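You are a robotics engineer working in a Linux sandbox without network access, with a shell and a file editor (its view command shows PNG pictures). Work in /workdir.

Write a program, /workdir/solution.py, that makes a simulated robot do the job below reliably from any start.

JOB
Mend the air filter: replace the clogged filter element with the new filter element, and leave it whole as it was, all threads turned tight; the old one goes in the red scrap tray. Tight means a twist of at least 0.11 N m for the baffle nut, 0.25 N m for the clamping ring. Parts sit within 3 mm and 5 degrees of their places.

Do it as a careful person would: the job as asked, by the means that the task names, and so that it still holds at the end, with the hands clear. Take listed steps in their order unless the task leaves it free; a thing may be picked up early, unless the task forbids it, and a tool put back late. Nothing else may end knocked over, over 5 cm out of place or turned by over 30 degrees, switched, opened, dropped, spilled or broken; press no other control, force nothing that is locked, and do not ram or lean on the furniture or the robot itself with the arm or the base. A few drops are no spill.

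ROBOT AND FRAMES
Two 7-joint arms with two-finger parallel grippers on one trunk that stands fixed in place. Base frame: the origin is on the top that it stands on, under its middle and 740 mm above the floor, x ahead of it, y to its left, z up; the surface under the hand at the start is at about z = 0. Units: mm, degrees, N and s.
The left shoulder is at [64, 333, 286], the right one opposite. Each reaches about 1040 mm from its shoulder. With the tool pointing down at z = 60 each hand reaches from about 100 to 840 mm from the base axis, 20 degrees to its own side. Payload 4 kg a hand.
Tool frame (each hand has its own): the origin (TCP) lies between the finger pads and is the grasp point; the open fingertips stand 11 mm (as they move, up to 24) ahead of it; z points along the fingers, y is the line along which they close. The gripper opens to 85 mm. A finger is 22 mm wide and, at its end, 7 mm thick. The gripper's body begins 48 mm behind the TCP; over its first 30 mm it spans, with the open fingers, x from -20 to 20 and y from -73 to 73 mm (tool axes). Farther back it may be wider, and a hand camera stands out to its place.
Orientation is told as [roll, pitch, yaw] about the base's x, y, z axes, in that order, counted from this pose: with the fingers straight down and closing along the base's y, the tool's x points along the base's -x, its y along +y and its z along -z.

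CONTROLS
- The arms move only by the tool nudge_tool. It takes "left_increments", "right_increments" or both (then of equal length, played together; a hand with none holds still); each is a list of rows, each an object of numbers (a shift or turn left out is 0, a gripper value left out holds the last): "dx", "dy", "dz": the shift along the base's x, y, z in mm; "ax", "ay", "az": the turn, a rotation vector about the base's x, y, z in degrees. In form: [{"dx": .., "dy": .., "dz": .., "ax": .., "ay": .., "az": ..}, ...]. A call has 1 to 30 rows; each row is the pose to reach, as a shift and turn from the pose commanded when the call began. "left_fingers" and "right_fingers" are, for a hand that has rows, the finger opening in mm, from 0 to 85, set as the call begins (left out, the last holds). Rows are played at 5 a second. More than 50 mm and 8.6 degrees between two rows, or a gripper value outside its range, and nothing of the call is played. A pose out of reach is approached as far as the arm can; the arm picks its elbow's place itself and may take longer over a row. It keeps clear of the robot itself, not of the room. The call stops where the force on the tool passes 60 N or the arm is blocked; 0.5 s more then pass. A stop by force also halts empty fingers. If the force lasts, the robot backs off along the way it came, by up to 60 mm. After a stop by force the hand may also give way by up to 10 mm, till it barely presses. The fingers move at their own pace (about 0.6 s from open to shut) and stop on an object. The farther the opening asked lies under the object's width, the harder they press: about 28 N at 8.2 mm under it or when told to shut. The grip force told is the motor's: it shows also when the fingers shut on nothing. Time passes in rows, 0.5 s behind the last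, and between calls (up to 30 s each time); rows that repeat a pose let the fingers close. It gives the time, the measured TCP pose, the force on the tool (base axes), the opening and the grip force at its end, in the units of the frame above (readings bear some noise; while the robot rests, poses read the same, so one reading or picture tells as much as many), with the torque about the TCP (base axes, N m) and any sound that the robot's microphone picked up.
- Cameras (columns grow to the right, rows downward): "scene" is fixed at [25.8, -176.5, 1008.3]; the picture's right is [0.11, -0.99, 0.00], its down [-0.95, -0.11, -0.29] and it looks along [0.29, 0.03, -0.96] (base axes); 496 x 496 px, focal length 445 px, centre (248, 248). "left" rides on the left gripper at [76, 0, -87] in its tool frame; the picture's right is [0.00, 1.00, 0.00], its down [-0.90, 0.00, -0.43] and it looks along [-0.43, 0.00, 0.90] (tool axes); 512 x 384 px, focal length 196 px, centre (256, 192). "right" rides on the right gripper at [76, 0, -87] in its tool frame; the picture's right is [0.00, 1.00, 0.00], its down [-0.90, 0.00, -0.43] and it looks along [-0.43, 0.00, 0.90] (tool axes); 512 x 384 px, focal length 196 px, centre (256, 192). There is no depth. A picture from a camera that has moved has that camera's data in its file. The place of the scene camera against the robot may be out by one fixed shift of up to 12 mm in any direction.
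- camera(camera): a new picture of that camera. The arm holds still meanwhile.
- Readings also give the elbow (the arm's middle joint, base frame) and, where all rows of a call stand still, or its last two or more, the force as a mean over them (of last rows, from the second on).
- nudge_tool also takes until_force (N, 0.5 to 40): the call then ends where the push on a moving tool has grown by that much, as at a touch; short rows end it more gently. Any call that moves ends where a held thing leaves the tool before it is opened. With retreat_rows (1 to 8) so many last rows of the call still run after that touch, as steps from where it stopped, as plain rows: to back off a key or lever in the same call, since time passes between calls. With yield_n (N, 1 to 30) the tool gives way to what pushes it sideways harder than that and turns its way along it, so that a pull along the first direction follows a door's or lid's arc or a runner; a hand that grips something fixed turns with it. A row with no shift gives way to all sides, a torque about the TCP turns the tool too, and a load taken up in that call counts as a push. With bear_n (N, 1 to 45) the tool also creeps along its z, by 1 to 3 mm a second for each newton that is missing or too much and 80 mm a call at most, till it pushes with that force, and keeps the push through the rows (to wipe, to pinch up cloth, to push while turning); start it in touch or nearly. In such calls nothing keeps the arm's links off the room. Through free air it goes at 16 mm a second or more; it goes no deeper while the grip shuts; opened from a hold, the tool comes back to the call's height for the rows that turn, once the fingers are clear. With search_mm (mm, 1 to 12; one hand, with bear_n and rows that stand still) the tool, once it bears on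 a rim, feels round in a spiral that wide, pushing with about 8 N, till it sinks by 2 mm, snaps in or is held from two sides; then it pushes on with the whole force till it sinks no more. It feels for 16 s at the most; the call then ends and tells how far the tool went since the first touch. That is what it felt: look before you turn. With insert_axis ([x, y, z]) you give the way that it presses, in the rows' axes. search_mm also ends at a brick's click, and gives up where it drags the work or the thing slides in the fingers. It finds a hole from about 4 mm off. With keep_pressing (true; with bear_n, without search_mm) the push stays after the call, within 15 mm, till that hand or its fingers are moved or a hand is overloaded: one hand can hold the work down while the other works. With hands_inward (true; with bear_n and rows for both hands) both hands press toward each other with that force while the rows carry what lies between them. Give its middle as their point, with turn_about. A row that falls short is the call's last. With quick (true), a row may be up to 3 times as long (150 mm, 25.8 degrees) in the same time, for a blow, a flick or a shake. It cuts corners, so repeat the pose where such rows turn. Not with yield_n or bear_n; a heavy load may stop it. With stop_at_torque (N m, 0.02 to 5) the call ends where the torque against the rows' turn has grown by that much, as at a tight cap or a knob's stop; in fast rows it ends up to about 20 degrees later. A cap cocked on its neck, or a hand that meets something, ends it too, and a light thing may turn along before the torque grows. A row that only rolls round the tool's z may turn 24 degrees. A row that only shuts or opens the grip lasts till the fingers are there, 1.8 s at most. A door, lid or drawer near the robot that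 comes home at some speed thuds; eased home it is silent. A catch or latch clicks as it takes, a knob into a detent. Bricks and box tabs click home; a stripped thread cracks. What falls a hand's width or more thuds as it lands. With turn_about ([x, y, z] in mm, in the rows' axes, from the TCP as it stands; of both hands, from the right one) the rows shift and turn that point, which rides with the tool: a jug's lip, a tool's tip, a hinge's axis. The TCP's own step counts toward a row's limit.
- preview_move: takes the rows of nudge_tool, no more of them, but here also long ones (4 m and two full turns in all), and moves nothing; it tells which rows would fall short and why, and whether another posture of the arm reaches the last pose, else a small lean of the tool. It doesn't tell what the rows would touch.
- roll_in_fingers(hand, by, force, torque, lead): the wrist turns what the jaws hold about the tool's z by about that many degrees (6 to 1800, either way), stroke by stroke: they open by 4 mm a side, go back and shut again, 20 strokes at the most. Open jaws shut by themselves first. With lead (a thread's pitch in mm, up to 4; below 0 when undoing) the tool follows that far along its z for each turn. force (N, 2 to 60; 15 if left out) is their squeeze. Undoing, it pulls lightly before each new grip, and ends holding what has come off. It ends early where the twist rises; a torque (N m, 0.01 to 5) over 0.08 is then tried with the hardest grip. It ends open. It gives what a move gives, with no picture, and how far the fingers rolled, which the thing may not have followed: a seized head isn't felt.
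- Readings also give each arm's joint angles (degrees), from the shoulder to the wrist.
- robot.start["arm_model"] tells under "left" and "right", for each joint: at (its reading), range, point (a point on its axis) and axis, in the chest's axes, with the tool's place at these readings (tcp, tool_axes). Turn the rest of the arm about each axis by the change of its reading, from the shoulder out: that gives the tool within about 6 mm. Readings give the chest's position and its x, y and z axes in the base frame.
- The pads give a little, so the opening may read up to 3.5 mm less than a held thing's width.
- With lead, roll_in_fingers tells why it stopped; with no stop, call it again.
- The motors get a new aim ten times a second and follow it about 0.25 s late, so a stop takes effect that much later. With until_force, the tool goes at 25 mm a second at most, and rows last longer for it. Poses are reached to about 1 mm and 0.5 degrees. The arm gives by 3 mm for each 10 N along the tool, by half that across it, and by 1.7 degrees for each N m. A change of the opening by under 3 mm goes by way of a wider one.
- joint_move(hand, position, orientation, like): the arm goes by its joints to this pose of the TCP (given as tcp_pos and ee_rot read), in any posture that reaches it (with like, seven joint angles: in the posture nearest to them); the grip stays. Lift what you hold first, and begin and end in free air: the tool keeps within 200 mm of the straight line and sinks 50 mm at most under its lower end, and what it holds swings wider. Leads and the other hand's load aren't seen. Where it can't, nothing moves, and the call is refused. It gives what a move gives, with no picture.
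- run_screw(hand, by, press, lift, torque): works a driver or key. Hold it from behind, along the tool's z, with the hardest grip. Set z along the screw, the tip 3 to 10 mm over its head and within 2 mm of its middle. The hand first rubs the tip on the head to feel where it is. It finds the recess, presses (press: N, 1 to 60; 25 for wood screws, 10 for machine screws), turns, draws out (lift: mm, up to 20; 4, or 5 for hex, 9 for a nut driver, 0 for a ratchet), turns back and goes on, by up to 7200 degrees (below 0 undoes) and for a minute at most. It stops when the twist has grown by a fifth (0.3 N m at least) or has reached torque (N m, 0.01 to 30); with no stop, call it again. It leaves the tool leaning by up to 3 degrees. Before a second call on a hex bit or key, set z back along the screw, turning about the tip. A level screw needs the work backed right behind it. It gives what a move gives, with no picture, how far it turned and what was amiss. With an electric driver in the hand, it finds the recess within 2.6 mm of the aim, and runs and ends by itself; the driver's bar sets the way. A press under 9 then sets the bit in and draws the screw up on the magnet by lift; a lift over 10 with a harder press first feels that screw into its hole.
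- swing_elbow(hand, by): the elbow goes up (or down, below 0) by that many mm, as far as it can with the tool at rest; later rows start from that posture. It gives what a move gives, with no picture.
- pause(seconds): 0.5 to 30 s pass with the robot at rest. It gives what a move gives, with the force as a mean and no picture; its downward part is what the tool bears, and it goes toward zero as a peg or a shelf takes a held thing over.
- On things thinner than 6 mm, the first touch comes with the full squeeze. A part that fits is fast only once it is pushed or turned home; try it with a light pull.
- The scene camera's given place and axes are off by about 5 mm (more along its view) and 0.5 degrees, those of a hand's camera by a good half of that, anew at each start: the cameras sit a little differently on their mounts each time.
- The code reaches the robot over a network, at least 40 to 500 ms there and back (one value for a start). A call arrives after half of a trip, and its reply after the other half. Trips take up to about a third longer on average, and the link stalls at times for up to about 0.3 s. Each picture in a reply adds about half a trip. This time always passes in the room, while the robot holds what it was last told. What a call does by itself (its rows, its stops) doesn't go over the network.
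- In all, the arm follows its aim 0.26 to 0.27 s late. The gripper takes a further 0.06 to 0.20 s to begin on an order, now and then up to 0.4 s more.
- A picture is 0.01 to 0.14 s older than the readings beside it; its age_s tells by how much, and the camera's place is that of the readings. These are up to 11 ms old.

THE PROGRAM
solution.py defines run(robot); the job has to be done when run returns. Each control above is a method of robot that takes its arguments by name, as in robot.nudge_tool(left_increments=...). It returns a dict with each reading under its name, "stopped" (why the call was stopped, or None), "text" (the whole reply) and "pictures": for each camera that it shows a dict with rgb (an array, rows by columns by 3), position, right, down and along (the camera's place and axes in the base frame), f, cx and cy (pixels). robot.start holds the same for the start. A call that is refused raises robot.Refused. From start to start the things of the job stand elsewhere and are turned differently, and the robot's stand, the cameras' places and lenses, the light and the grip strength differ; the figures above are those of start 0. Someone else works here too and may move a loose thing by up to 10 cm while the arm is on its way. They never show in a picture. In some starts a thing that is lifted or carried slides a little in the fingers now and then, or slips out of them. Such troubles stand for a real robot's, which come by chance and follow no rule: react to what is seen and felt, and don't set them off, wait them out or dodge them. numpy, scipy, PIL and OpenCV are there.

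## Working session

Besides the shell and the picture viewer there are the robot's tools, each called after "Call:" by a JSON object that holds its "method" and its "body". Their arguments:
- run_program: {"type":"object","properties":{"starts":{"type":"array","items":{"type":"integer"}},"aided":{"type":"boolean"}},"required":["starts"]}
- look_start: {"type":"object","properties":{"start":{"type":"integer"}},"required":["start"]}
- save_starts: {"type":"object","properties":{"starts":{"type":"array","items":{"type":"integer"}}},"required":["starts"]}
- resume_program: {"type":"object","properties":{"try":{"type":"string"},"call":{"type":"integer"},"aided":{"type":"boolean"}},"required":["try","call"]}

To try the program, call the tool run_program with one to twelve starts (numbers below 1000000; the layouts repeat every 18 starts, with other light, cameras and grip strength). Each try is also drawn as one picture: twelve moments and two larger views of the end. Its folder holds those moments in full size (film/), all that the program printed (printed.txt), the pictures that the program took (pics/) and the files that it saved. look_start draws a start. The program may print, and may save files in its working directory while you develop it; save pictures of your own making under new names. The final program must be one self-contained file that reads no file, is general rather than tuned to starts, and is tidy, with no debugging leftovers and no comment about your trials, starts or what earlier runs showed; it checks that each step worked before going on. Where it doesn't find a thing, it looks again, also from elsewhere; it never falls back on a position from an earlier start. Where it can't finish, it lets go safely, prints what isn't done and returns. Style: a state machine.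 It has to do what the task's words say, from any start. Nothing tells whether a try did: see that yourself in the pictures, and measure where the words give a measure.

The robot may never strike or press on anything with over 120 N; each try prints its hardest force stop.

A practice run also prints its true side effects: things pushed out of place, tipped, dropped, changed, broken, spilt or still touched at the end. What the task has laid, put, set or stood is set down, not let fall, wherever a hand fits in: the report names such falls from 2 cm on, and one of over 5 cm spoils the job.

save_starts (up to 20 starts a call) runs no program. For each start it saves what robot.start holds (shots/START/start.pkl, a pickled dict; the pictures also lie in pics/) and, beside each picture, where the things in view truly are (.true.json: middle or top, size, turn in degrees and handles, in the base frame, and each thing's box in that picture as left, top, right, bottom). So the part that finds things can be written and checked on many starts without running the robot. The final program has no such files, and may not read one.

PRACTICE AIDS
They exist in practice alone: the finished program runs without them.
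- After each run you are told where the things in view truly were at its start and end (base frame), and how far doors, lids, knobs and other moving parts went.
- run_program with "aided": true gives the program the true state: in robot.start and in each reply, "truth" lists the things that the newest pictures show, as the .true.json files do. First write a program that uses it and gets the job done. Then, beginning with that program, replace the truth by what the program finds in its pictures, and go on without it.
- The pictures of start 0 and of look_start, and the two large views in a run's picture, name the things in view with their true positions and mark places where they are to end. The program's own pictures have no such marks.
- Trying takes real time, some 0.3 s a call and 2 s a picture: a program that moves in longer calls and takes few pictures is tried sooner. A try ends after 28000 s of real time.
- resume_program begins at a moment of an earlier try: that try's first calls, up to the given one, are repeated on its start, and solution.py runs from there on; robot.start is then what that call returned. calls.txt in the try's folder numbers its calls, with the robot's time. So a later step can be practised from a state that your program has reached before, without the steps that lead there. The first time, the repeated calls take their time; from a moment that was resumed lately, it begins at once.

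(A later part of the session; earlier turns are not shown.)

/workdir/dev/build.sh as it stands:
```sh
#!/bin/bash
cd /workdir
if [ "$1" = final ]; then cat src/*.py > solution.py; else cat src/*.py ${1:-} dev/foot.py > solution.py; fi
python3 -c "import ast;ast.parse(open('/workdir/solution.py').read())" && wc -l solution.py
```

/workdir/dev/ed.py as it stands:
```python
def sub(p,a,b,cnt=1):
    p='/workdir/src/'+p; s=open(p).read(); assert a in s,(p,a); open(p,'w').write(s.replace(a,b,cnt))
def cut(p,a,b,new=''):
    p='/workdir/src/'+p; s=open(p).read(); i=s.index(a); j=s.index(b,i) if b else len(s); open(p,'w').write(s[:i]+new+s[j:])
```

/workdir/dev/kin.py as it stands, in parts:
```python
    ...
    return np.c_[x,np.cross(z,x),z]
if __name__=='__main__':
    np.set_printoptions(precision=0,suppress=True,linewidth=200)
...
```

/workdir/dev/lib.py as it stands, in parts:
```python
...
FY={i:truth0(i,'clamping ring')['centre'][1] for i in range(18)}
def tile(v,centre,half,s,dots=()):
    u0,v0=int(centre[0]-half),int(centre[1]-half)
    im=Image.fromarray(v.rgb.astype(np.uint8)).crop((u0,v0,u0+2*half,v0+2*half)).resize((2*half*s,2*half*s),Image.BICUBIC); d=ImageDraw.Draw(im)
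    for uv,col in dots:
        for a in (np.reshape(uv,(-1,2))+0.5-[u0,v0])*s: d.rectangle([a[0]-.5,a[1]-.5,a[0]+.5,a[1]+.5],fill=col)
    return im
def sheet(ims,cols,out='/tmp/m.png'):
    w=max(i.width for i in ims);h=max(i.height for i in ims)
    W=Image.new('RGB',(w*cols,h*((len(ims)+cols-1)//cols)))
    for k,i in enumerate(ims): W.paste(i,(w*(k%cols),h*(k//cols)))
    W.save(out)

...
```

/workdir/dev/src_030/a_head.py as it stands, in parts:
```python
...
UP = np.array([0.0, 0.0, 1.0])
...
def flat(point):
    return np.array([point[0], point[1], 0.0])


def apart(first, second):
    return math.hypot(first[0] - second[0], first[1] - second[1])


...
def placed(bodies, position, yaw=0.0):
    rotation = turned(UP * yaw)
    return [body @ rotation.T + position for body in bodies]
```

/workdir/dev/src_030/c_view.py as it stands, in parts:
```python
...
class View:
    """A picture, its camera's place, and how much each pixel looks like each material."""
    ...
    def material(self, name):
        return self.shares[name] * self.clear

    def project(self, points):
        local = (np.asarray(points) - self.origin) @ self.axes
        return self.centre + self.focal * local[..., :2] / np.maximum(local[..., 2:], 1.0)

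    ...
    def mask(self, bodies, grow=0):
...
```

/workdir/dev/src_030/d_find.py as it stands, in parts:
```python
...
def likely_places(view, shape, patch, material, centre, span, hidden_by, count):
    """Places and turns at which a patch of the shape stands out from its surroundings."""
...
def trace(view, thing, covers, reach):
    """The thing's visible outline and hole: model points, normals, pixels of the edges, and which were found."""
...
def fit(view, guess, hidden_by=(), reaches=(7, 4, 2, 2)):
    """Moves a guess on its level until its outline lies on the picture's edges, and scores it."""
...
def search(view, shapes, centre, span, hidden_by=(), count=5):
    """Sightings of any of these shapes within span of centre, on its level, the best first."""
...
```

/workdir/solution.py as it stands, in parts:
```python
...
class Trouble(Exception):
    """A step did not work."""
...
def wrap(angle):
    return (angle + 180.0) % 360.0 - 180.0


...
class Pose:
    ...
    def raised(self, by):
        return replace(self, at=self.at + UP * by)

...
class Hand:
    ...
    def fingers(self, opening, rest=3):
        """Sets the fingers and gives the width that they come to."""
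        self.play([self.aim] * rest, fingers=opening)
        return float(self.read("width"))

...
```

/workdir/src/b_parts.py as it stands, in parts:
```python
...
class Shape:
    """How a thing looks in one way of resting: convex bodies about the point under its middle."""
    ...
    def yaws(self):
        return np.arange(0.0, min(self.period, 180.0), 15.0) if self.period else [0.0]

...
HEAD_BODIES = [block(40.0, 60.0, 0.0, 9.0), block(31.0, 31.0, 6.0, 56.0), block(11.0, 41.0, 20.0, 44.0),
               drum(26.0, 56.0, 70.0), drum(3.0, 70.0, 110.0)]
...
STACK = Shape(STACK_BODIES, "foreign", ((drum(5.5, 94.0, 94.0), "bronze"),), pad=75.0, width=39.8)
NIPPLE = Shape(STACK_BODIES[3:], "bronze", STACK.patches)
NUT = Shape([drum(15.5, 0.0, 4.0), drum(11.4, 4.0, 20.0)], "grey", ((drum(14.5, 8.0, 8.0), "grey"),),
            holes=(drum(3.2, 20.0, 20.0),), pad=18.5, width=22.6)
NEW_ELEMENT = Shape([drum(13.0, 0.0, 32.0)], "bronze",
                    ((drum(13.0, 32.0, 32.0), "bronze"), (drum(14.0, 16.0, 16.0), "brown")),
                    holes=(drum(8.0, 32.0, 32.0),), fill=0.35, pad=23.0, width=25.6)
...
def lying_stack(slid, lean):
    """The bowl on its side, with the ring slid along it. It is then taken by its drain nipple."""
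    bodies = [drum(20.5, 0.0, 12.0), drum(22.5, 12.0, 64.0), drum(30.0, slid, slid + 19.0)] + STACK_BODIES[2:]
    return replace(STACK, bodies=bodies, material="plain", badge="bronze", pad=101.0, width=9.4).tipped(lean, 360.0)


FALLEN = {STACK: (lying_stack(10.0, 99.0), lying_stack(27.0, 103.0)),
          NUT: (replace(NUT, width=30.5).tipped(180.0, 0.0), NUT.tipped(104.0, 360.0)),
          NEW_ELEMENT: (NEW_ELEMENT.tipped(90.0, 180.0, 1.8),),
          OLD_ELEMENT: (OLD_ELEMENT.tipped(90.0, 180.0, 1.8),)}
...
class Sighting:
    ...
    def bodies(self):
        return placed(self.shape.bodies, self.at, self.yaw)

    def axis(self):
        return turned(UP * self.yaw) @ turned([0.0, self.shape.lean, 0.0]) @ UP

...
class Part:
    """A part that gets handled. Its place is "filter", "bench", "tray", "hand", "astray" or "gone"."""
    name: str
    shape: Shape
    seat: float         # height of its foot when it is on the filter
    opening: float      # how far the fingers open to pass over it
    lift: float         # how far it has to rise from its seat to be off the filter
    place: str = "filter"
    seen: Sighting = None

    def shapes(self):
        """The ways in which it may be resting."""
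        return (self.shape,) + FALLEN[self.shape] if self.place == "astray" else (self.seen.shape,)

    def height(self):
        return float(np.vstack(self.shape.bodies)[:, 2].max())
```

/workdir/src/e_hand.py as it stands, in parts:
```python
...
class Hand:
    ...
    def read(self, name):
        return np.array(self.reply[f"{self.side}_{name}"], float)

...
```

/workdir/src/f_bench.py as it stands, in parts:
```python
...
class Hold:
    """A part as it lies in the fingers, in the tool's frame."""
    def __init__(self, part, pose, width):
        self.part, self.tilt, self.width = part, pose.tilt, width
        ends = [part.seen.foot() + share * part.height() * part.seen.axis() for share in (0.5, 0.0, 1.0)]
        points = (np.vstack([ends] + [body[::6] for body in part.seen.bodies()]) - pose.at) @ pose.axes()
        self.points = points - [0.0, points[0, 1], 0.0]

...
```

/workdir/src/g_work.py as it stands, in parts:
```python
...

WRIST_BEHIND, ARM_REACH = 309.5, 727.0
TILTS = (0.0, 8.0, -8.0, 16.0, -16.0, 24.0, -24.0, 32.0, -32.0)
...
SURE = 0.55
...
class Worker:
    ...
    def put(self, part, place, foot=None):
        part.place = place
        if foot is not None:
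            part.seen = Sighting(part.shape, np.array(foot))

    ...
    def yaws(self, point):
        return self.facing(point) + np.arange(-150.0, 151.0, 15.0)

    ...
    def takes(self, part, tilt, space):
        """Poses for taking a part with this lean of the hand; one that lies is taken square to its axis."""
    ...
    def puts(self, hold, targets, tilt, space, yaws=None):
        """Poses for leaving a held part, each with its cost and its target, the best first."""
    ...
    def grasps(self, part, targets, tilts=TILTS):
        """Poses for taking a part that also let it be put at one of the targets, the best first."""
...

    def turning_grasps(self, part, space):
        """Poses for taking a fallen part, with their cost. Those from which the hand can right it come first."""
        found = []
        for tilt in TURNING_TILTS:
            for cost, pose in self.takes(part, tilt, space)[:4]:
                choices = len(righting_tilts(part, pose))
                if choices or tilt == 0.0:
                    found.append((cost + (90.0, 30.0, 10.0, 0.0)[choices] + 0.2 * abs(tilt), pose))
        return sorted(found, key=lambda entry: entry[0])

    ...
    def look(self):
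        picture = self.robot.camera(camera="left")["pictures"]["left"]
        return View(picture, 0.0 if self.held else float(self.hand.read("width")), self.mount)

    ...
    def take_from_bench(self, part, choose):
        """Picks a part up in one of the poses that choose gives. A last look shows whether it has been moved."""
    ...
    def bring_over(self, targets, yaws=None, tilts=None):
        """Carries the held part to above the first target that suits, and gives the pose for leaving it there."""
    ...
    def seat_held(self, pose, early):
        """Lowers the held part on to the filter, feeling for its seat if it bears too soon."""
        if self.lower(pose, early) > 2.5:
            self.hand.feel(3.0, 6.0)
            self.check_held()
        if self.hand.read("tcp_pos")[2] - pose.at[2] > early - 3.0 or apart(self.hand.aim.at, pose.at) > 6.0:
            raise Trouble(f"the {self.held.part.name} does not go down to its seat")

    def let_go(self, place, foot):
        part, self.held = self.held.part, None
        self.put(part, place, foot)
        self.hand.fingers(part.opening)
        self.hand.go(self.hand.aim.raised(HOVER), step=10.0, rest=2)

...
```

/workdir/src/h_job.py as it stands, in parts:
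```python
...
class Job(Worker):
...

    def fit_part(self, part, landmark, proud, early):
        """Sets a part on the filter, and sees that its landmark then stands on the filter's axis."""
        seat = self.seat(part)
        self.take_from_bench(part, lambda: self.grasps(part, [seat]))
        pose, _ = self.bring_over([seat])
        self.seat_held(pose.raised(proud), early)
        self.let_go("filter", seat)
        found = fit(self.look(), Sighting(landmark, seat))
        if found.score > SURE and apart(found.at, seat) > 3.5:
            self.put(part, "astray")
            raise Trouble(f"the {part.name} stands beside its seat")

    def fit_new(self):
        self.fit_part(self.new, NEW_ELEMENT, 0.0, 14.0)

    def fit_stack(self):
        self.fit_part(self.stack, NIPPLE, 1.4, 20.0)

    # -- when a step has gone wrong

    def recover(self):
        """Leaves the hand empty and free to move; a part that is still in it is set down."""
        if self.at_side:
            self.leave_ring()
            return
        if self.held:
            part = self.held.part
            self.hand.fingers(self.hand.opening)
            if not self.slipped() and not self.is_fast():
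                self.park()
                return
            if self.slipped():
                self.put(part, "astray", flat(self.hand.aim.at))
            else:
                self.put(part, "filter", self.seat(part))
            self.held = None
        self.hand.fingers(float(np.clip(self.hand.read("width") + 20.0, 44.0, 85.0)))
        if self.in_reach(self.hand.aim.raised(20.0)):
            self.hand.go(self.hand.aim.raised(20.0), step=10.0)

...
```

View /tmp/m.png

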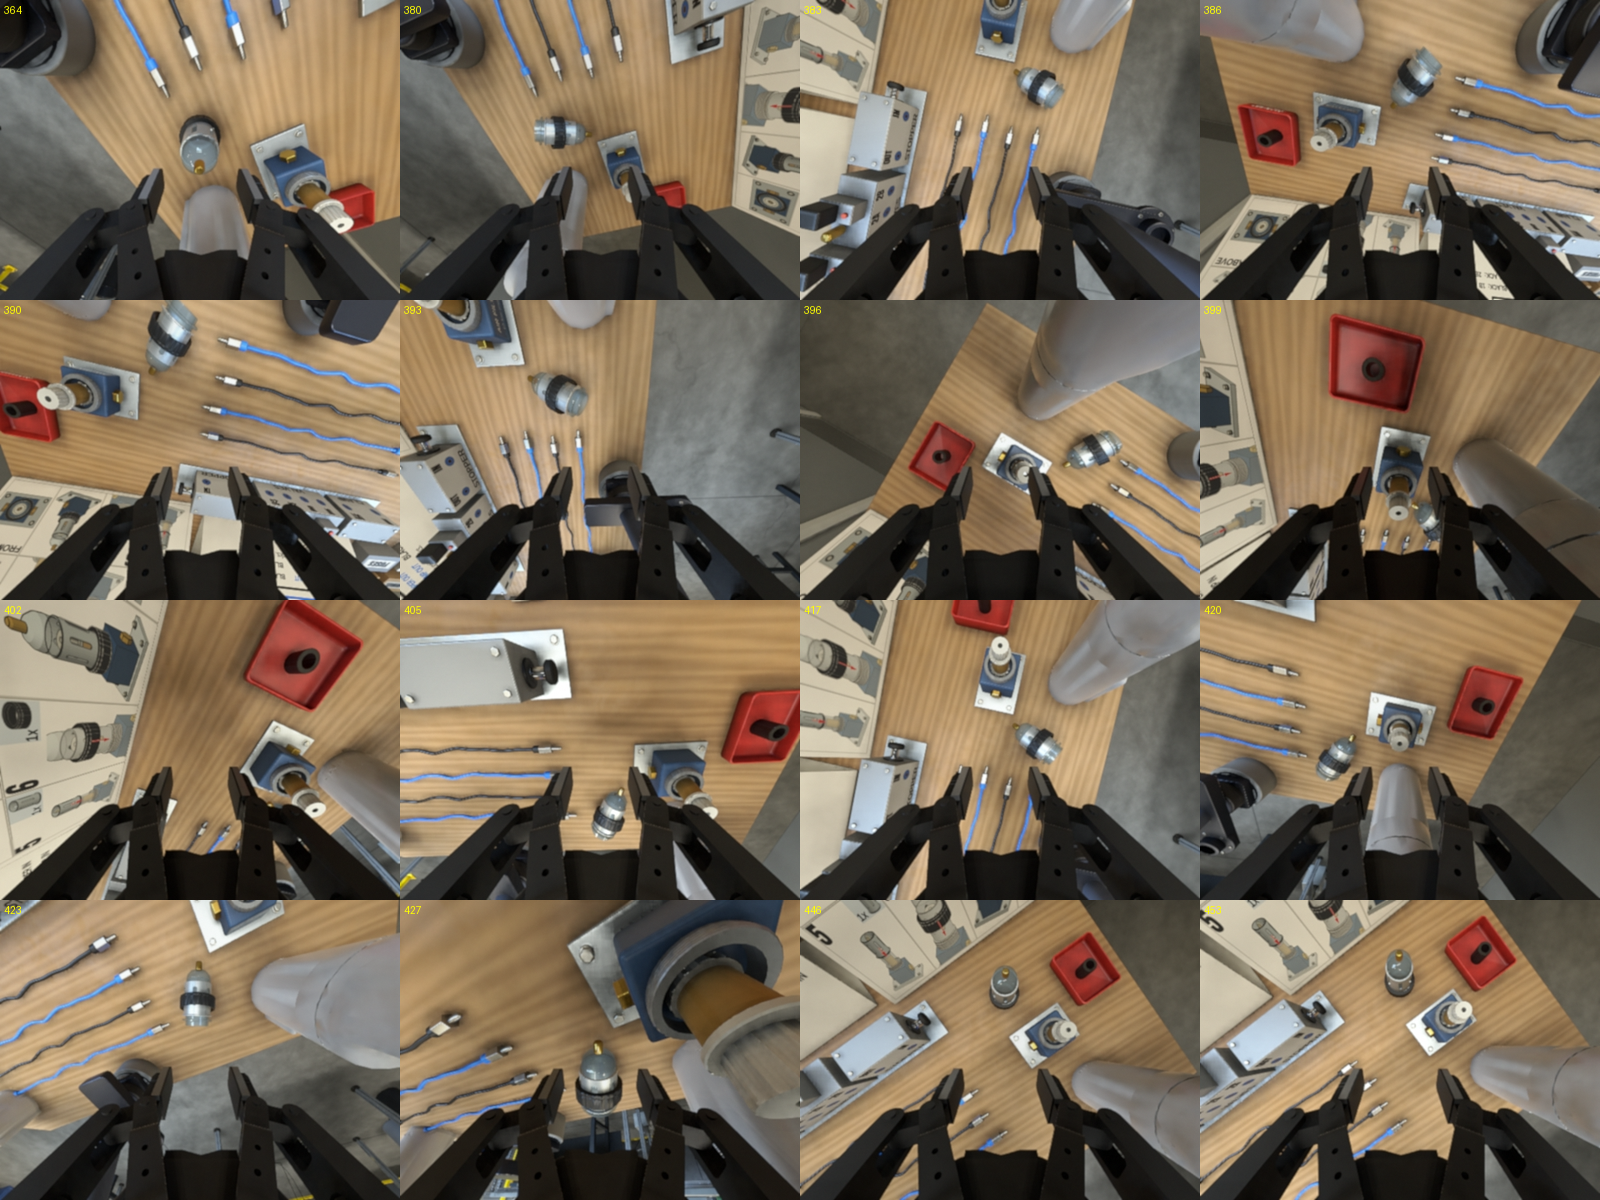

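```bash
cd /workdir; cat dev/lib.py
```

```text
import sys,glob,json,pickle,os
from PIL import Image,ImageDraw
exec(''.join(open(f).read() for f in sorted(glob.glob('/workdir/src/*.py'))))
sys.path.insert(0,'/workdir/dev'); import vis
np.set_printoptions(precision=2,suppress=True,linewidth=200)
def truth0(i,name):
    for cam in ('scene','left','right'):
        for t in json.load(open(f'/workdir/shots/{i%18}/pics/000_{cam}.true.json'))['things']:
            if t['name']==name: return t
FY={i:truth0(i,'clamping ring')['centre'][1] for i in range(18)}
def tile(v,centre,half,s,dots=()):
    u0,v0=int(centre[0]-half),int(centre[1]-half)
    im=Image.fromarray(v.rgb.astype(np.uint8)).crop((u0,v0,u0+2*half,v0+2*half)).resize((2*half*s,2*half*s),Image.BICUBIC); d=ImageDraw.Draw(im)
    for uv,col in dots:
        for a in (np.reshape(uv,(-1,2))+0.5-[u0,v0])*s: d.rectangle([a[0]-.5,a[1]-.5,a[0]+.5,a[1]+.5],fill=col)
    return im
def sheet(ims,cols,out='/tmp/m.png'):
    w=max(i.width for i in ims);h=max(i.height for i in ims)
    W=Image.new('RGB',(w*cols,h*((len(ims)+cols-1)//cols)))
    for k,i in enumerate(ims): W.paste(i,(w*(k%cols),h*(k//cols)))
    W.save(out)

import zlib,io
class _U(pickle.Unpickler):
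    def persistent_load(self,k): return None if k=='robot' else globals()[k]
def job_of(run,name='undo_ring'):
    return _U(io.BytesIO(zlib.decompress(open(sorted(glob.glob(f'/workdir/runs/{run}/state_*_{name}.pkl'))[0],'rb').read()))).load()
def pics(run): return sorted(glob.glob(f'/workdir/runs/{run}/pics/*_left.png'))
def overlay(v,th,half=30,s=6,covers=()):
    pts,nr,px,fd=trace(v,th,covers,2)
    return tile(v,v.project(th.at+UP*10),half,s,[(v.project(pts),'cyan'),(px[fd],'red')])
```

```bash
cd /workdir; cat > /tmp/lie.py <<'E'
import re,glob,numpy as np
rows=[]
for f in sorted(glob.glob('/workdir/runs/0[23]*/log.txt')):
    st={}; seen=set()
    for l in open(f):
        for k,v in re.findall(r'(filbow|bowgua|clarin)\[([-\d,]+)\]',l): st[k]=np.array(list(map(float,v.split(','))))
        if 'PIC' in l and 'retrieve' in l or ('PIC' in l and 'sight' in l):
            if len(st)==3 and 60<st['filbow'][4]<130:
                b,g,r=st['filbow'],st['bowgua'],st['clarin']
                key=(int(b[0]//15),int(b[1]//15))
                if key in seen: continue
                seen.add(key)
                print(f.split('/')[3],l.split()[0],'bowl',b,'ring d',round(np.linalg.norm(r[:3]-b[:3])),'z',r[2],'tilt',r[4],'guard d',round(np.linalg.norm(g[:3]-b[:3])), 'slid',round(51-9.5-np.linalg.norm(r[:3]-b[:3])))
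E
python3 /tmp/lie.py
cat > /tmp/t403.py <<'E'
exec(open('/workdir/dev/lib.py').read())
def load(f):
    j=json.load(open(f.replace('.png','.json'))); j['rgb']=np.array(Image.open(f).convert('RGB')); return View(j,62.0)
R='/workdir/runs/039_start403/pics/'
others=placed(HEAD_BODIES,np.array([200,-300,0.]),0.0)
for n in ['380','383','386','390','393','396','417','420','423']:
    v=load(R+n+'_left.png'); out=[]
    for slid,lean in ((10,99),(27,103),(27,90),(35,90),(42,90),(35,100),(42,80)):
        sh=lying_stack(slid,lean)
        f=search(v,[sh],np.array([100,-180,0.]),130.,others)
        out.append('%d/%d: %.2f'%(slid,lean,f[0].score if f else 0)+(' (%d,%d,%d)'%(*f[0].at[:2],f[0].yaw) if f and f[0].score>0.5 else ''))
    print(n,' | '.join(out))
E
python3 /tmp/t403.py
```

```text
023_start5 111 bowl [  13. -202.   24.  -20.  101.] ring d 27 z 31.0 tilt 101.0 guard d 13 slid 15
023_start8 113 bowl [209. -22.  27. -13.  88.] ring d 6 z 29.0 tilt 90.0 guard d 7 slid 35
024_start12 109 bowl [ 162. -114.   23.   68.   99.] ring d 41 z 30.0 tilt 96.0 guard d 14 slid 0
024_start5 393 bowl [ 317. -179.   25. -110.  103.] ring d 21 z 30.0 tilt 93.0 guard d 11 slid 21
024_start6 115 bowl [ 334. -232.   24.   93.  103.] ring d 23 z 30.0 tilt 92.0 guard d 14 slid 18
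030_start34 115 bowl [  20. -188.   24.  154.  103.] ring d 24 z 30.0 tilt 92.0 guard d 14 slid 18
030_start34 192 bowl [  84. -244.   25.   62.   90.] ring d 16 z 29.0 tilt 90.0 guard d 7 slid 25
030_start39 115 bowl [  33. -134.   25.  104.  105.] ring d 17 z 30.0 tilt 95.0 guard d 7 slid 24
030_start40 364 bowl [ 302. -259.   24. -174.  103.] ring d 21 z 30.0 tilt 95.0 guard d 10 slid 21
030_start46 114 bowl [ 350. -142.   24. -112.  102.] ring d 25 z 30.0 tilt 95.0 guard d 11 slid 17
030_start47 341 bowl [ 324. -256.   24. -135.  102.] ring d 18 z 31.0 tilt 113.0 guard d 8 slid 24
030_start48 335 bowl [  45. -142.   26.  -48.  106.] ring d 7 z 30.0 tilt 117.0 guard d 6 slid 35
030_start49 116 bowl [ 349. -177.   24.  140.  102.] ring d 23 z 30.0 tilt 96.0 guard d 10 slid 19
038_start72 116 bowl [  75. -163.   24.   14.  101.] ring d 24 z 30.0 tilt 95.0 guard d 7 slid 18
038_start77 116 bowl [  91. -195.   24.   38.  102.] ring d 24 z 30.0 tilt 94.0 guard d 14 slid 17
038_start86 320 bowl [ 260. -137.   24.  -15.  102.] ring d 18 z 31.0 tilt 113.0 guard d 8 slid 24
380 10/99: 0.00 | 27/103: 0.00 | 27/90: 0.00 | 35/90: 0.11 | 42/90: 0.00 | 35/100: 0.00 | 42/80: 0.04
383 10/99: 0.00 | 27/103: 0.48 | 27/90: 0.00 | 35/90: 0.00 | 42/90: 0.08 | 35/100: 0.00 | 42/80: 0.00
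386 10/99: 0.00 | 27/103: 0.00 | 27/90: 0.00 | 35/90: 0.00 | 42/90: 0.00 | 35/100: 0.00 | 42/80: 0.00
390 10/99: 0.00 | 27/103: 0.00 | 27/90: 0.00 | 35/90: 0.00 | 42/90: 0.19 | 35/100: 0.00 | 42/80: 0.00
393 10/99: 0.52 (110,-195,328) | 27/103: 0.00 | 27/90: 0.45 | 35/90: 0.00 | 42/90: 0.00 | 35/100: 0.41 | 42/80: 0.00
396 10/99: 0.00 | 27/103: 0.00 | 27/90: 0.00 | 35/90: 0.00 | 42/90: 0.00 | 35/100: 0.00 | 42/80: 0.00
417 10/99: 0.00 | 27/103: 0.00 | 27/90: 0.00 | 35/90: 0.00 | 42/90: 0.16 | 35/100: 0.00 | 42/80: 0.00
420 10/99: 0.66 (113,-199,333) | 27/103: 0.66 (113,-200,333) | 27/90: 0.64 (115,-201,332) | 35/90: 0.63 (115,-199,329) | 42/90: 0.00 | 35/100: 0.65 (114,-199,330) | 42/80: 0.00
423 10/99: 0.14 | 27/103: 0.00 | 27/90: 0.07 | 35/90: 0.09 | 42/90: 0.18 | 35/100: 0.25 | 42/80: 0.00
```

```bash
cd /workdir; cat > /tmp/t403b.py <<'E'
exec(open('/workdir/dev/lib.py').read())
def load(f):
    j=json.load(open(f.replace('.png','.json'))); j['rgb']=np.array(Image.open(f).convert('RGB')); return View(j,62.0)
R='/workdir/runs/039_start403/pics/'
others=placed(HEAD_BODIES,np.array([200,-300,0.]),0.0)
ims=[]
for n in ['380','383','386','390','393','396','417','420']:
    v=load(R+n+'_left.png'); sh=FALLEN[STACK][1]
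    g=Sighting(sh,np.array([113,-200,0.]),333.)
    f=fit(v,g,others)
    lp=likely_places(v,sh,*sh.patches[0],np.array([100,-180,0.]),130.,others,5)
    print(n,'fit %.2f'%f.score,f.at[:2],round(f.yaw),'badge %.2f'%v.material('bronze')[v.mask(f.bodies()[-1:],grow=1)].max(initial=0),'| guesses',[(int(a.at[0]),int(a.at[1]),int(a.yaw)) for a in lp])
    c=v.project(f.at+UP*25)
    pts,nr,px,fd=trace(v,f,others,2)
    ims.append(tile(v,c,60,3,[(v.project(pts),'cyan'),(px[fd],'red')]))
    m=View.__new__(View); m.rgb=np.dstack([v.material('plain')*255,v.material('bronze')*255,v.material('plain')*0])
    ims.append(tile(m,c,60,3))
sheet(ims,4)
E
python3 /tmp/t403b.py
```

```text
380 fit 0.71 [ 112.91 -197.25] 333 badge 1.00 | guesses [(92, -190, 165), (89, -319, 75), (32, -19, 15), (-51, -202, 75), (-42, -28, 45)]
383 fit 0.74 [ 111.24 -195.81] 333 badge 1.00 | guesses [(92, -190, 150), (-54, -316, 75), (-60, -82, 105), (77, -304, 90), (-63, -196, 105)]
386 fit 0.69 [ 111.72 -197.49] 332 badge 1.00 | guesses [(92, -190, 150), (2, -19, 165), (62, -319, 120), (197, -88, 105)]
390 fit 0.72 [ 111.99 -196.16] 334 badge 1.00 | guesses [(92, -190, 150), (62, -13, 15)]
393 fit 0.72 [ 109.44 -196.8 ] 332 badge 1.00 | guesses [(92, -187, 150), (20, -19, 45), (-63, -247, 90), (-63, -97, 90), (44, -298, 150)]
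396 fit 0.00 [ 114.56 -201.28] 333 badge 0.00 | guesses [(95, -187, 150), (-51, -97, 75), (35, -31, 45), (62, -307, 135), (-60, -166, 105)]
417 fit 0.75 [ 112.13 -197.09] 332 badge 1.00 | guesses [(95, -190, 165), (-60, -175, 105), (77, -310, 90), (-54, -313, 75)]
420 fit 0.68 [ 113.48 -200.35] 334 badge 1.00 | guesses [(71, -310, 150), (44, -25, 45), (116, -190, 135), (-21, -22, 150), (-60, -313, 90)]
```

View /tmp/m.png

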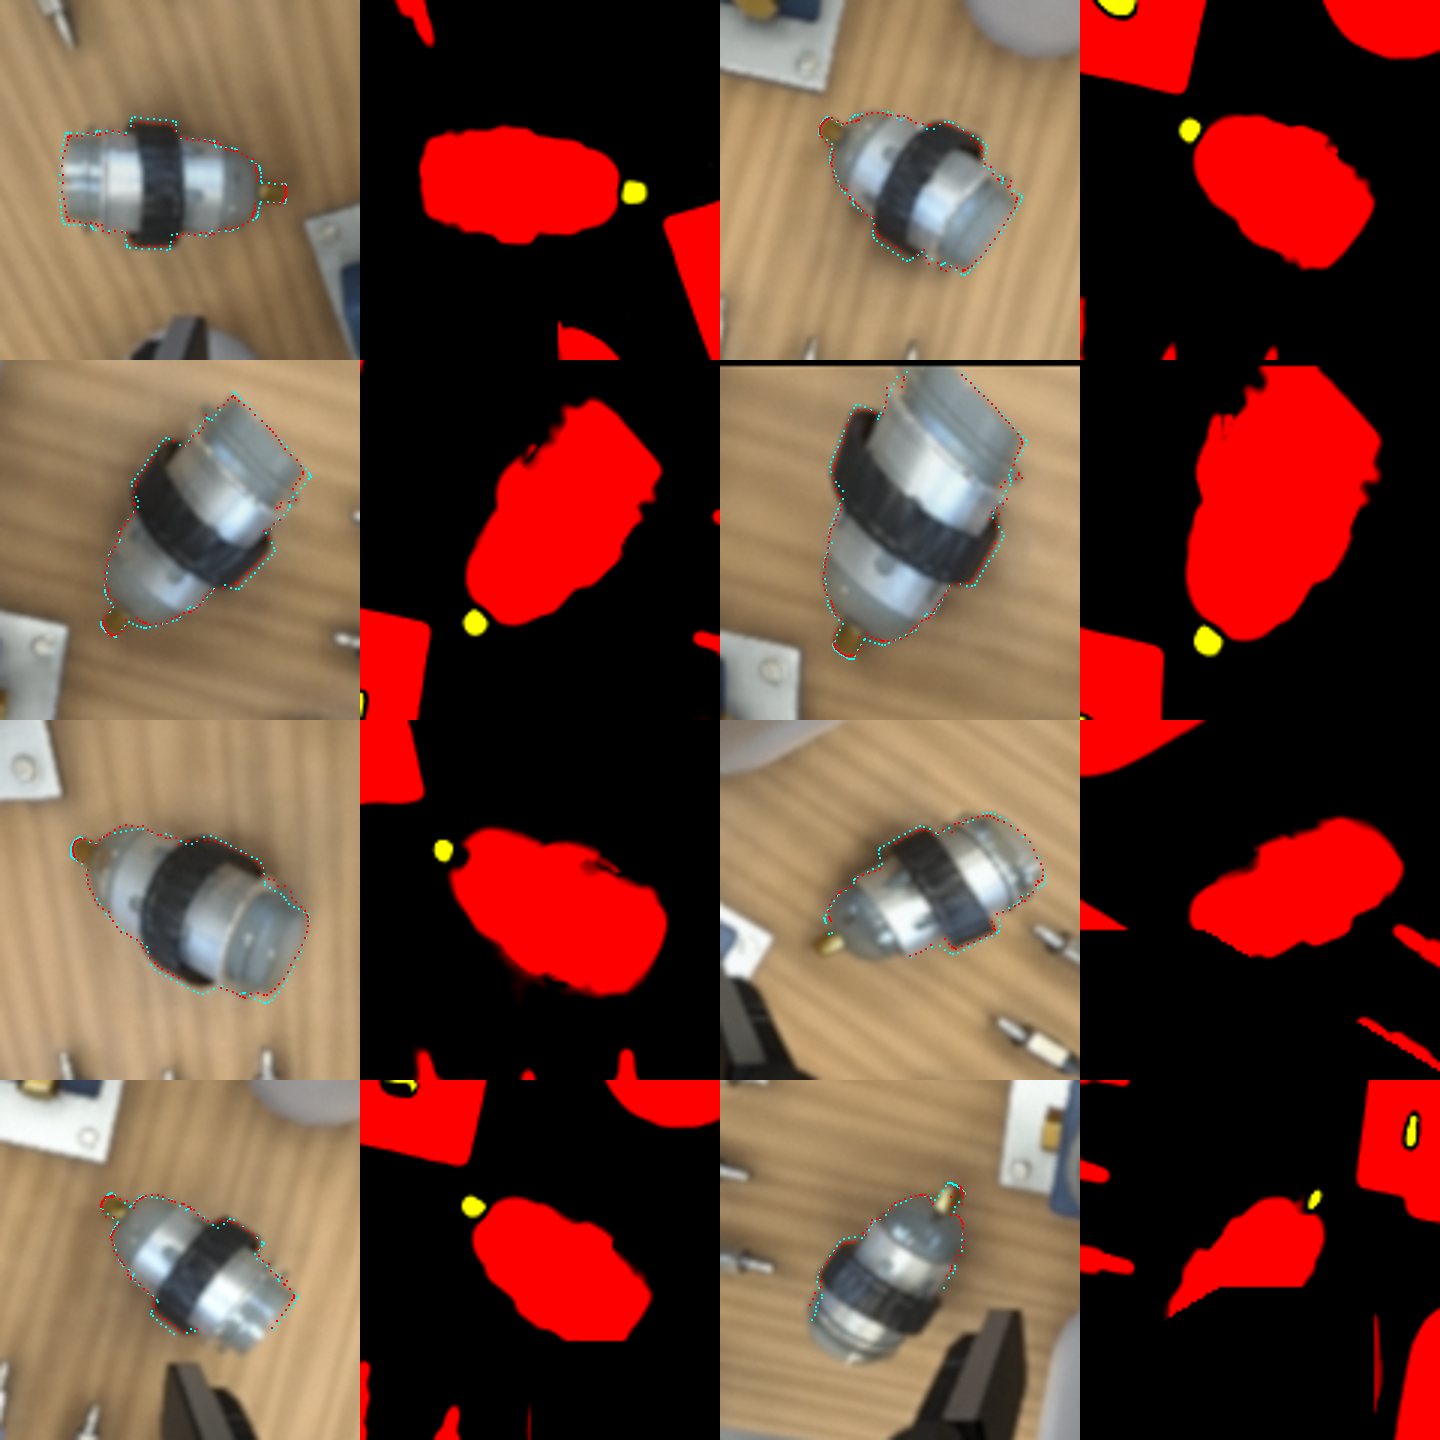

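```bash
cd /workdir; cp -r src dev/src_039; cat > /tmp/t403c.py <<'E'
exec(open('/workdir/dev/lib.py').read())
import re
from multiprocessing import Pool
def load(f,op):
    j=json.load(open(f.replace('.png','.json'))); j['rgb']=np.array(Image.open(f).convert('RGB')); return View(j,op)
cases=[('/workdir/runs/039_start403/pics/%s_left.png'%n,'S',np.array([112,-197,0.]),-300) for n in ['380','383','386','390','393','396','417','420','423']]
for f in sorted(glob.glob('/workdir/runs/0[23]*/log.txt')):
    st={}; d=os.path.dirname(f); m=re.search(r'start(\d+)',d); k=0
    for l in open(f):
        for key,v in re.findall(r'(filbow|bafnut)\[([-\d,]+)\]',l): st[key]=np.array(list(map(float,v.split(','))))
        if 'PIC' in l and 'sight' in l and l.split()[0].isdigit():
            p=f'{d}/pics/{int(l.split()[0]):03d}_left.png'
            if not os.path.exists(p) or k>=6: continue
            if 'filbow' in st and 60<st['filbow'][4]<130 and st['filbow'][2]<40: cases.append((p,'S',flat(st['filbow']),FY[int(m[1])%18])); k+=1
            elif 'bafnut' in st and 60<st['bafnut'][4]<130 and st['bafnut'][2]<20: cases.append((p,'N',flat(st['bafnut']),FY[int(m[1])%18])); k+=1
def one(c):
    p,kind,at,fy=c; v=load(p,62.0 if kind=='S' else 42.0); others=placed(HEAD_BODIES,np.array([200,fy,0.]),0.0)
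    base=STACK if kind=='S' else NUT; out=[]
    for full in (0,1):
        Shape.yaws=(lambda s:np.arange(0.0,s.period,15.0) if s.period else [0.0]) if full else (lambda s:np.arange(0.0,min(s.period,180.),15.0) if s.period else [0.0])
        f=search(v,FALLEN[base],at+[15,-10,0],130.,others)
        good=[x.score for x in f if apart(x.at,at)<12]; bad=[x.score for x in f if apart(x.at,at)>=12]
        out+= [max(good,default=0),max(bad,default=0)]
    return out
if __name__=='__main__':
    print(len(cases))
    with Pool(os.cpu_count()) as P: res=np.array(P.map(one,cases))
    for kind in 'SN':
        r=res[[c[1]==kind for c in cases]]
        print(kind,len(r),'found before',(r[:,0]>SURE).sum(),'after',(r[:,2]>SURE).sum(),'false before',(r[:,1]>np.maximum(SURE,r[:,0])).sum(),'after',(r[:,3]>np.maximum(SURE,r[:,2])).sum())
    for c,r in zip(cases,res):
        if r[2]<=SURE or r[3]>SURE: print(c[0][14:],c[1],c[2][:2],r)
E
nproc; time python3 /tmp/t403c.py
```

```text
2
33
S 22 found before 1 after 8 false before 1 after 1
N 11 found before 10 after 10 false before 0 after 0
039_start403/pics/396_left.png S [ 112. -197.] [0. 0. 0. 0.]
023_start1/pics/530_left.png N [ 340. -179.] [0.94 0.62 0.94 0.62]
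023_start1/pics/555_left.png N [ 340. -178.] [0.92 0.61 0.92 0.61]
023_start1/pics/726_left.png N [ 341. -179.] [0.95 0.62 0.95 0.62]
023_start12/pics/345_left.png N [ 358. -281.] [0.54 0.21 0.54 0.21]
023_start8/pics/167_left.png S [209. -22.] [0.22 0.   0.22 0.  ]
023_start8/pics/170_left.png S [209. -22.] [0.51 0.   0.21 0.  ]
023_start8/pics/178_left.png S [209. -22.] [0.   0.   0.17 0.  ]
023_start8/pics/188_left.png S [209. -22.] [0. 0. 0. 0.]
023_start8/pics/335_left.png S [209. -22.] [0.   0.   0.15 0.  ]
023_start8/pics/344_left.png S [209. -22.] [0. 0. 0. 0.]
030_start34/pics/192_left.png S [  84. -244.] [0.  0.7 0.  0.7]
030_start34/pics/211_left.png S [  84. -244.] [0.   0.44 0.   0.44]
030_start34/pics/235_left.png S [  84. -244.] [0.23 0.28 0.37 0.28]
030_start34/pics/238_left.png S [  84. -244.] [0.   0.35 0.4  0.  ]
030_start34/pics/241_left.png S [  84. -244.] [0.37 0.   0.48 0.  ]
030_start34/pics/277_left.png S [  84. -244.] [0.   0.21 0.   0.21]
038_start86/pics/346_left.png S [ 260. -137.] [0.   0.22 0.   0.22]
real	0m20.487s
user	0m36.611s
sys	0m0.259s
```

```bash
cd /workdir; python3 - <<'E'
import sys; sys.path.insert(0,'dev')
from ed import sub,cut
sub('b_parts.py',"np.arange(0.0, min(self.period, 180.0), 15.0) if","np.arange(0.0, self.period, 15.0) if")
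sub('b_parts.py',"""    seen: Sighting = None
""","""    seen: Sighting = None
    spin: float = 0.0   # how far the hand has turned it about the vertical, all told
""")
sub('f_bench.py',"self.part, self.tilt, self.width = part, pose.tilt, width","self.part, self.yaw, self.tilt, self.width = part, pose.yaw, pose.tilt, width")
sub('g_work.py','''    def let_go(self, place, foot):
        part, self.held = self.held.part, None
        self.put(part, place, foot)
        self.hand.fingers(part.opening)
''','''    def note_left(self, place, foot):
        """Notes where the held part has left the hand, and how far it was turned on its way."""
        self.held.part.spin += self.hand.aim.yaw - self.held.yaw
        self.put(self.held.part, place, foot)
        self.held = None

    def let_go(self, place, foot):
        part = self.held.part
        self.note_left(place, foot)
        self.hand.fingers(part.opening)
''')
sub('g_work.py','''    def turning_grasps(self, part, space):
''','''    def restoring_yaw(self, part, grip):
        """The yaw at which a part, taken in this pose, comes on the filter turned as it was."""
        facing = self.facing(self.plate.at)
        return facing + wrap(grip.yaw - part.spin - facing)

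    def restoring_grasps(self, part):
        """Poses for taking a part that also let it be put on the filter turned as it was, the best first."""
        space, seat, found = self.space(without=(part,)), self.seat(part), []
        for tilt in TILTS:
            for cost, pose in self.takes(part, tilt, space):
                hold, yaw = Hold(part, pose, part.seen.shape.width), self.restoring_yaw(part, pose)
                if abs(yaw - self.facing(seat)) < YAW_RANGE + 5.0:
                    found += [(cost + more + 0.6 * abs(tilt), pose)
                              for more, _, _ in self.puts(hold, [seat], tilt, space, [yaw])]
        return [pose for _, pose in sorted(found, key=lambda entry: entry[0])]

    def turning_grasps(self, part, space):
''')
sub('g_work.py',"WRIST_BEHIND, ARM_REACH = 309.5, 727.0","WRIST_BEHIND, ARM_REACH, YAW_RANGE = 309.5, 727.0, 150.0")
sub('g_work.py',"np.arange(-150.0, 151.0, 15.0)","np.arange(-YAW_RANGE, YAW_RANGE + 1.0, 15.0)")
cut('h_job.py','    def fit_part(self','    # -- when a step has gone wrong','''    def leave_on_filter(self, pose, early, landmark):
        """Seats the held part, and sees that its landmark then stands on the filter's axis."""
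        part = self.held.part
        self.seat_held(pose, early)
        self.let_go("filter", self.seat(part))
        found = fit(self.look(), Sighting(landmark, self.seat(part)))
        if found.score > SURE and apart(found.at, self.plate.at) > 3.5:
            self.put(part, "astray")
            raise Trouble(f"the {part.name} stands beside its seat")

    def fit_new(self):
        seats = [self.seat(self.new)]
        self.take_from_bench(self.new, lambda: self.grasps(self.new, seats))
        pose, _ = self.bring_over(seats)
        self.leave_on_filter(pose, 14.0, NEW_ELEMENT)

    def fit_stack(self):
        """Puts the bowl back, with the guard's windows facing as they did if the arm can do that."""
        stack, seats = self.stack, [self.seat(self.stack)]
        grip = self.take_from_bench(stack, lambda: self.restoring_grasps(stack) or self.grasps(stack, seats))
        try:
            pose, _ = self.bring_over(seats, yaws=[self.restoring_yaw(stack, grip)])
        except NoWay:
            pose, _ = self.bring_over(seats)
        self.leave_on_filter(pose.raised(1.4), 20.0, NIPPLE)

''')
sub('h_job.py','''                self.put(part, "astray", flat(self.hand.aim.at))
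            else:
                self.put(part, "filter", self.seat(part))
            self.held = None
''','''                self.note_left("astray", flat(self.hand.aim.at))
            else:
                self.note_left("filter", self.seat(part))
''')
E
diff -r dev/src_039 src | head -150; awk 'length>120{print FILENAME": "FNR}' src/*.py; dev/build.sh; python3 -m pyflakes solution.py 2>/dev/null | head
```

```text
diff -r dev/src_039/b_parts.py src/b_parts.py
20c20
<         return np.arange(0.0, min(self.period, 180.0), 15.0) if self.period else [0.0]
---
>         return np.arange(0.0, self.period, 15.0) if self.period else [0.0]
101a102
>     spin: float = 0.0   # how far the hand has turned it about the vertical, all told
diff -r dev/src_039/f_bench.py src/f_bench.py
95c95
<         self.part, self.tilt, self.width = part, pose.tilt, width
---
>         self.part, self.yaw, self.tilt, self.width = part, pose.yaw, pose.tilt, width
diff -r dev/src_039/g_work.py src/g_work.py
3c3
< WRIST_BEHIND, ARM_REACH = 309.5, 727.0
---
> WRIST_BEHIND, ARM_REACH, YAW_RANGE = 309.5, 727.0, 150.0
77c77
<         return self.facing(point) + np.arange(-150.0, 151.0, 15.0)
---
>         return self.facing(point) + np.arange(-YAW_RANGE, YAW_RANGE + 1.0, 15.0)
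164a165,180
>     def restoring_yaw(self, part, grip):
>         """The yaw at which a part, taken in this pose, comes on the filter turned as it was."""
>         facing = self.facing(self.plate.at)
>         return facing + wrap(grip.yaw - part.spin - facing)
> 
>     def restoring_grasps(self, part):
>         """Poses for taking a part that also let it be put on the filter turned as it was, the best first."""
>         space, seat, found = self.space(without=(part,)), self.seat(part), []
>         for tilt in TILTS:
>             for cost, pose in self.takes(part, tilt, space):
>                 hold, yaw = Hold(part, pose, part.seen.shape.width), self.restoring_yaw(part, pose)
>                 if abs(yaw - self.facing(seat)) < YAW_RANGE + 5.0:
>                     found += [(cost + more + 0.6 * abs(tilt), pose)
>                               for more, _, _ in self.puts(hold, [seat], tilt, space, [yaw])]
>         return [pose for _, pose in sorted(found, key=lambda entry: entry[0])]
> 
406a423,428
>     def note_left(self, place, foot):
>         """Notes where the held part has left the hand, and how far it was turned on its way."""
>         self.held.part.spin += self.hand.aim.yaw - self.held.yaw
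>         self.put(self.held.part, place, foot)
>         self.held = None
> 
408,409c430,431
<         part, self.held = self.held.part, None
<         self.put(part, place, foot)
---
>         part = self.held.part
>         self.note_left(place, foot)
diff -r dev/src_039/h_job.py src/h_job.py
375,383c375,381
<     def fit_part(self, part, landmark, proud, early):
<         """Sets a part on the filter, and sees that its landmark then stands on the filter's axis."""
<         seat = self.seat(part)
<         self.take_from_bench(part, lambda: self.grasps(part, [seat]))
<         pose, _ = self.bring_over([seat])
<         self.seat_held(pose.raised(proud), early)
<         self.let_go("filter", seat)
<         found = fit(self.look(), Sighting(landmark, seat))
<         if found.score > SURE and apart(found.at, seat) > 3.5:
---
>     def leave_on_filter(self, pose, early, landmark):
>         """Seats the held part, and sees that its landmark then stands on the filter's axis."""
>         part = self.held.part
>         self.seat_held(pose, early)
>         self.let_go("filter", self.seat(part))
>         found = fit(self.look(), Sighting(landmark, self.seat(part)))
>         if found.score > SURE and apart(found.at, self.plate.at) > 3.5:
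388c386,389
<         self.fit_part(self.new, NEW_ELEMENT, 0.0, 14.0)
---
>         seats = [self.seat(self.new)]
>         self.take_from_bench(self.new, lambda: self.grasps(self.new, seats))
>         pose, _ = self.bring_over(seats)
>         self.leave_on_filter(pose, 14.0, NEW_ELEMENT)
391c392,399
<         self.fit_part(self.stack, NIPPLE, 1.4, 20.0)
---
>         """Puts the bowl back, with the guard's windows facing as they did if the arm can do that."""
>         stack, seats = self.stack, [self.seat(self.stack)]
>         grip = self.take_from_bench(stack, lambda: self.restoring_grasps(stack) or self.grasps(stack, seats))
>         try:
>             pose, _ = self.bring_over(seats, yaws=[self.restoring_yaw(stack, grip)])
>         except NoWay:
>             pose, _ = self.bring_over(seats)
>         self.leave_on_filter(pose.raised(1.4), 20.0, NIPPLE)
407c415
<                 self.put(part, "astray", flat(self.hand.aim.at))
---
>                 self.note_left("astray", flat(self.hand.aim.at))
409,410c417
<                 self.put(part, "filter", self.seat(part))
<             self.held = None
---
>                 self.note_left("filter", self.seat(part))
1699 solution.py
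```

```bash
cd /workdir; dev/build.sh final; grep -c "dev logging" solution.py
```

```text
1618 solution.py
0
```

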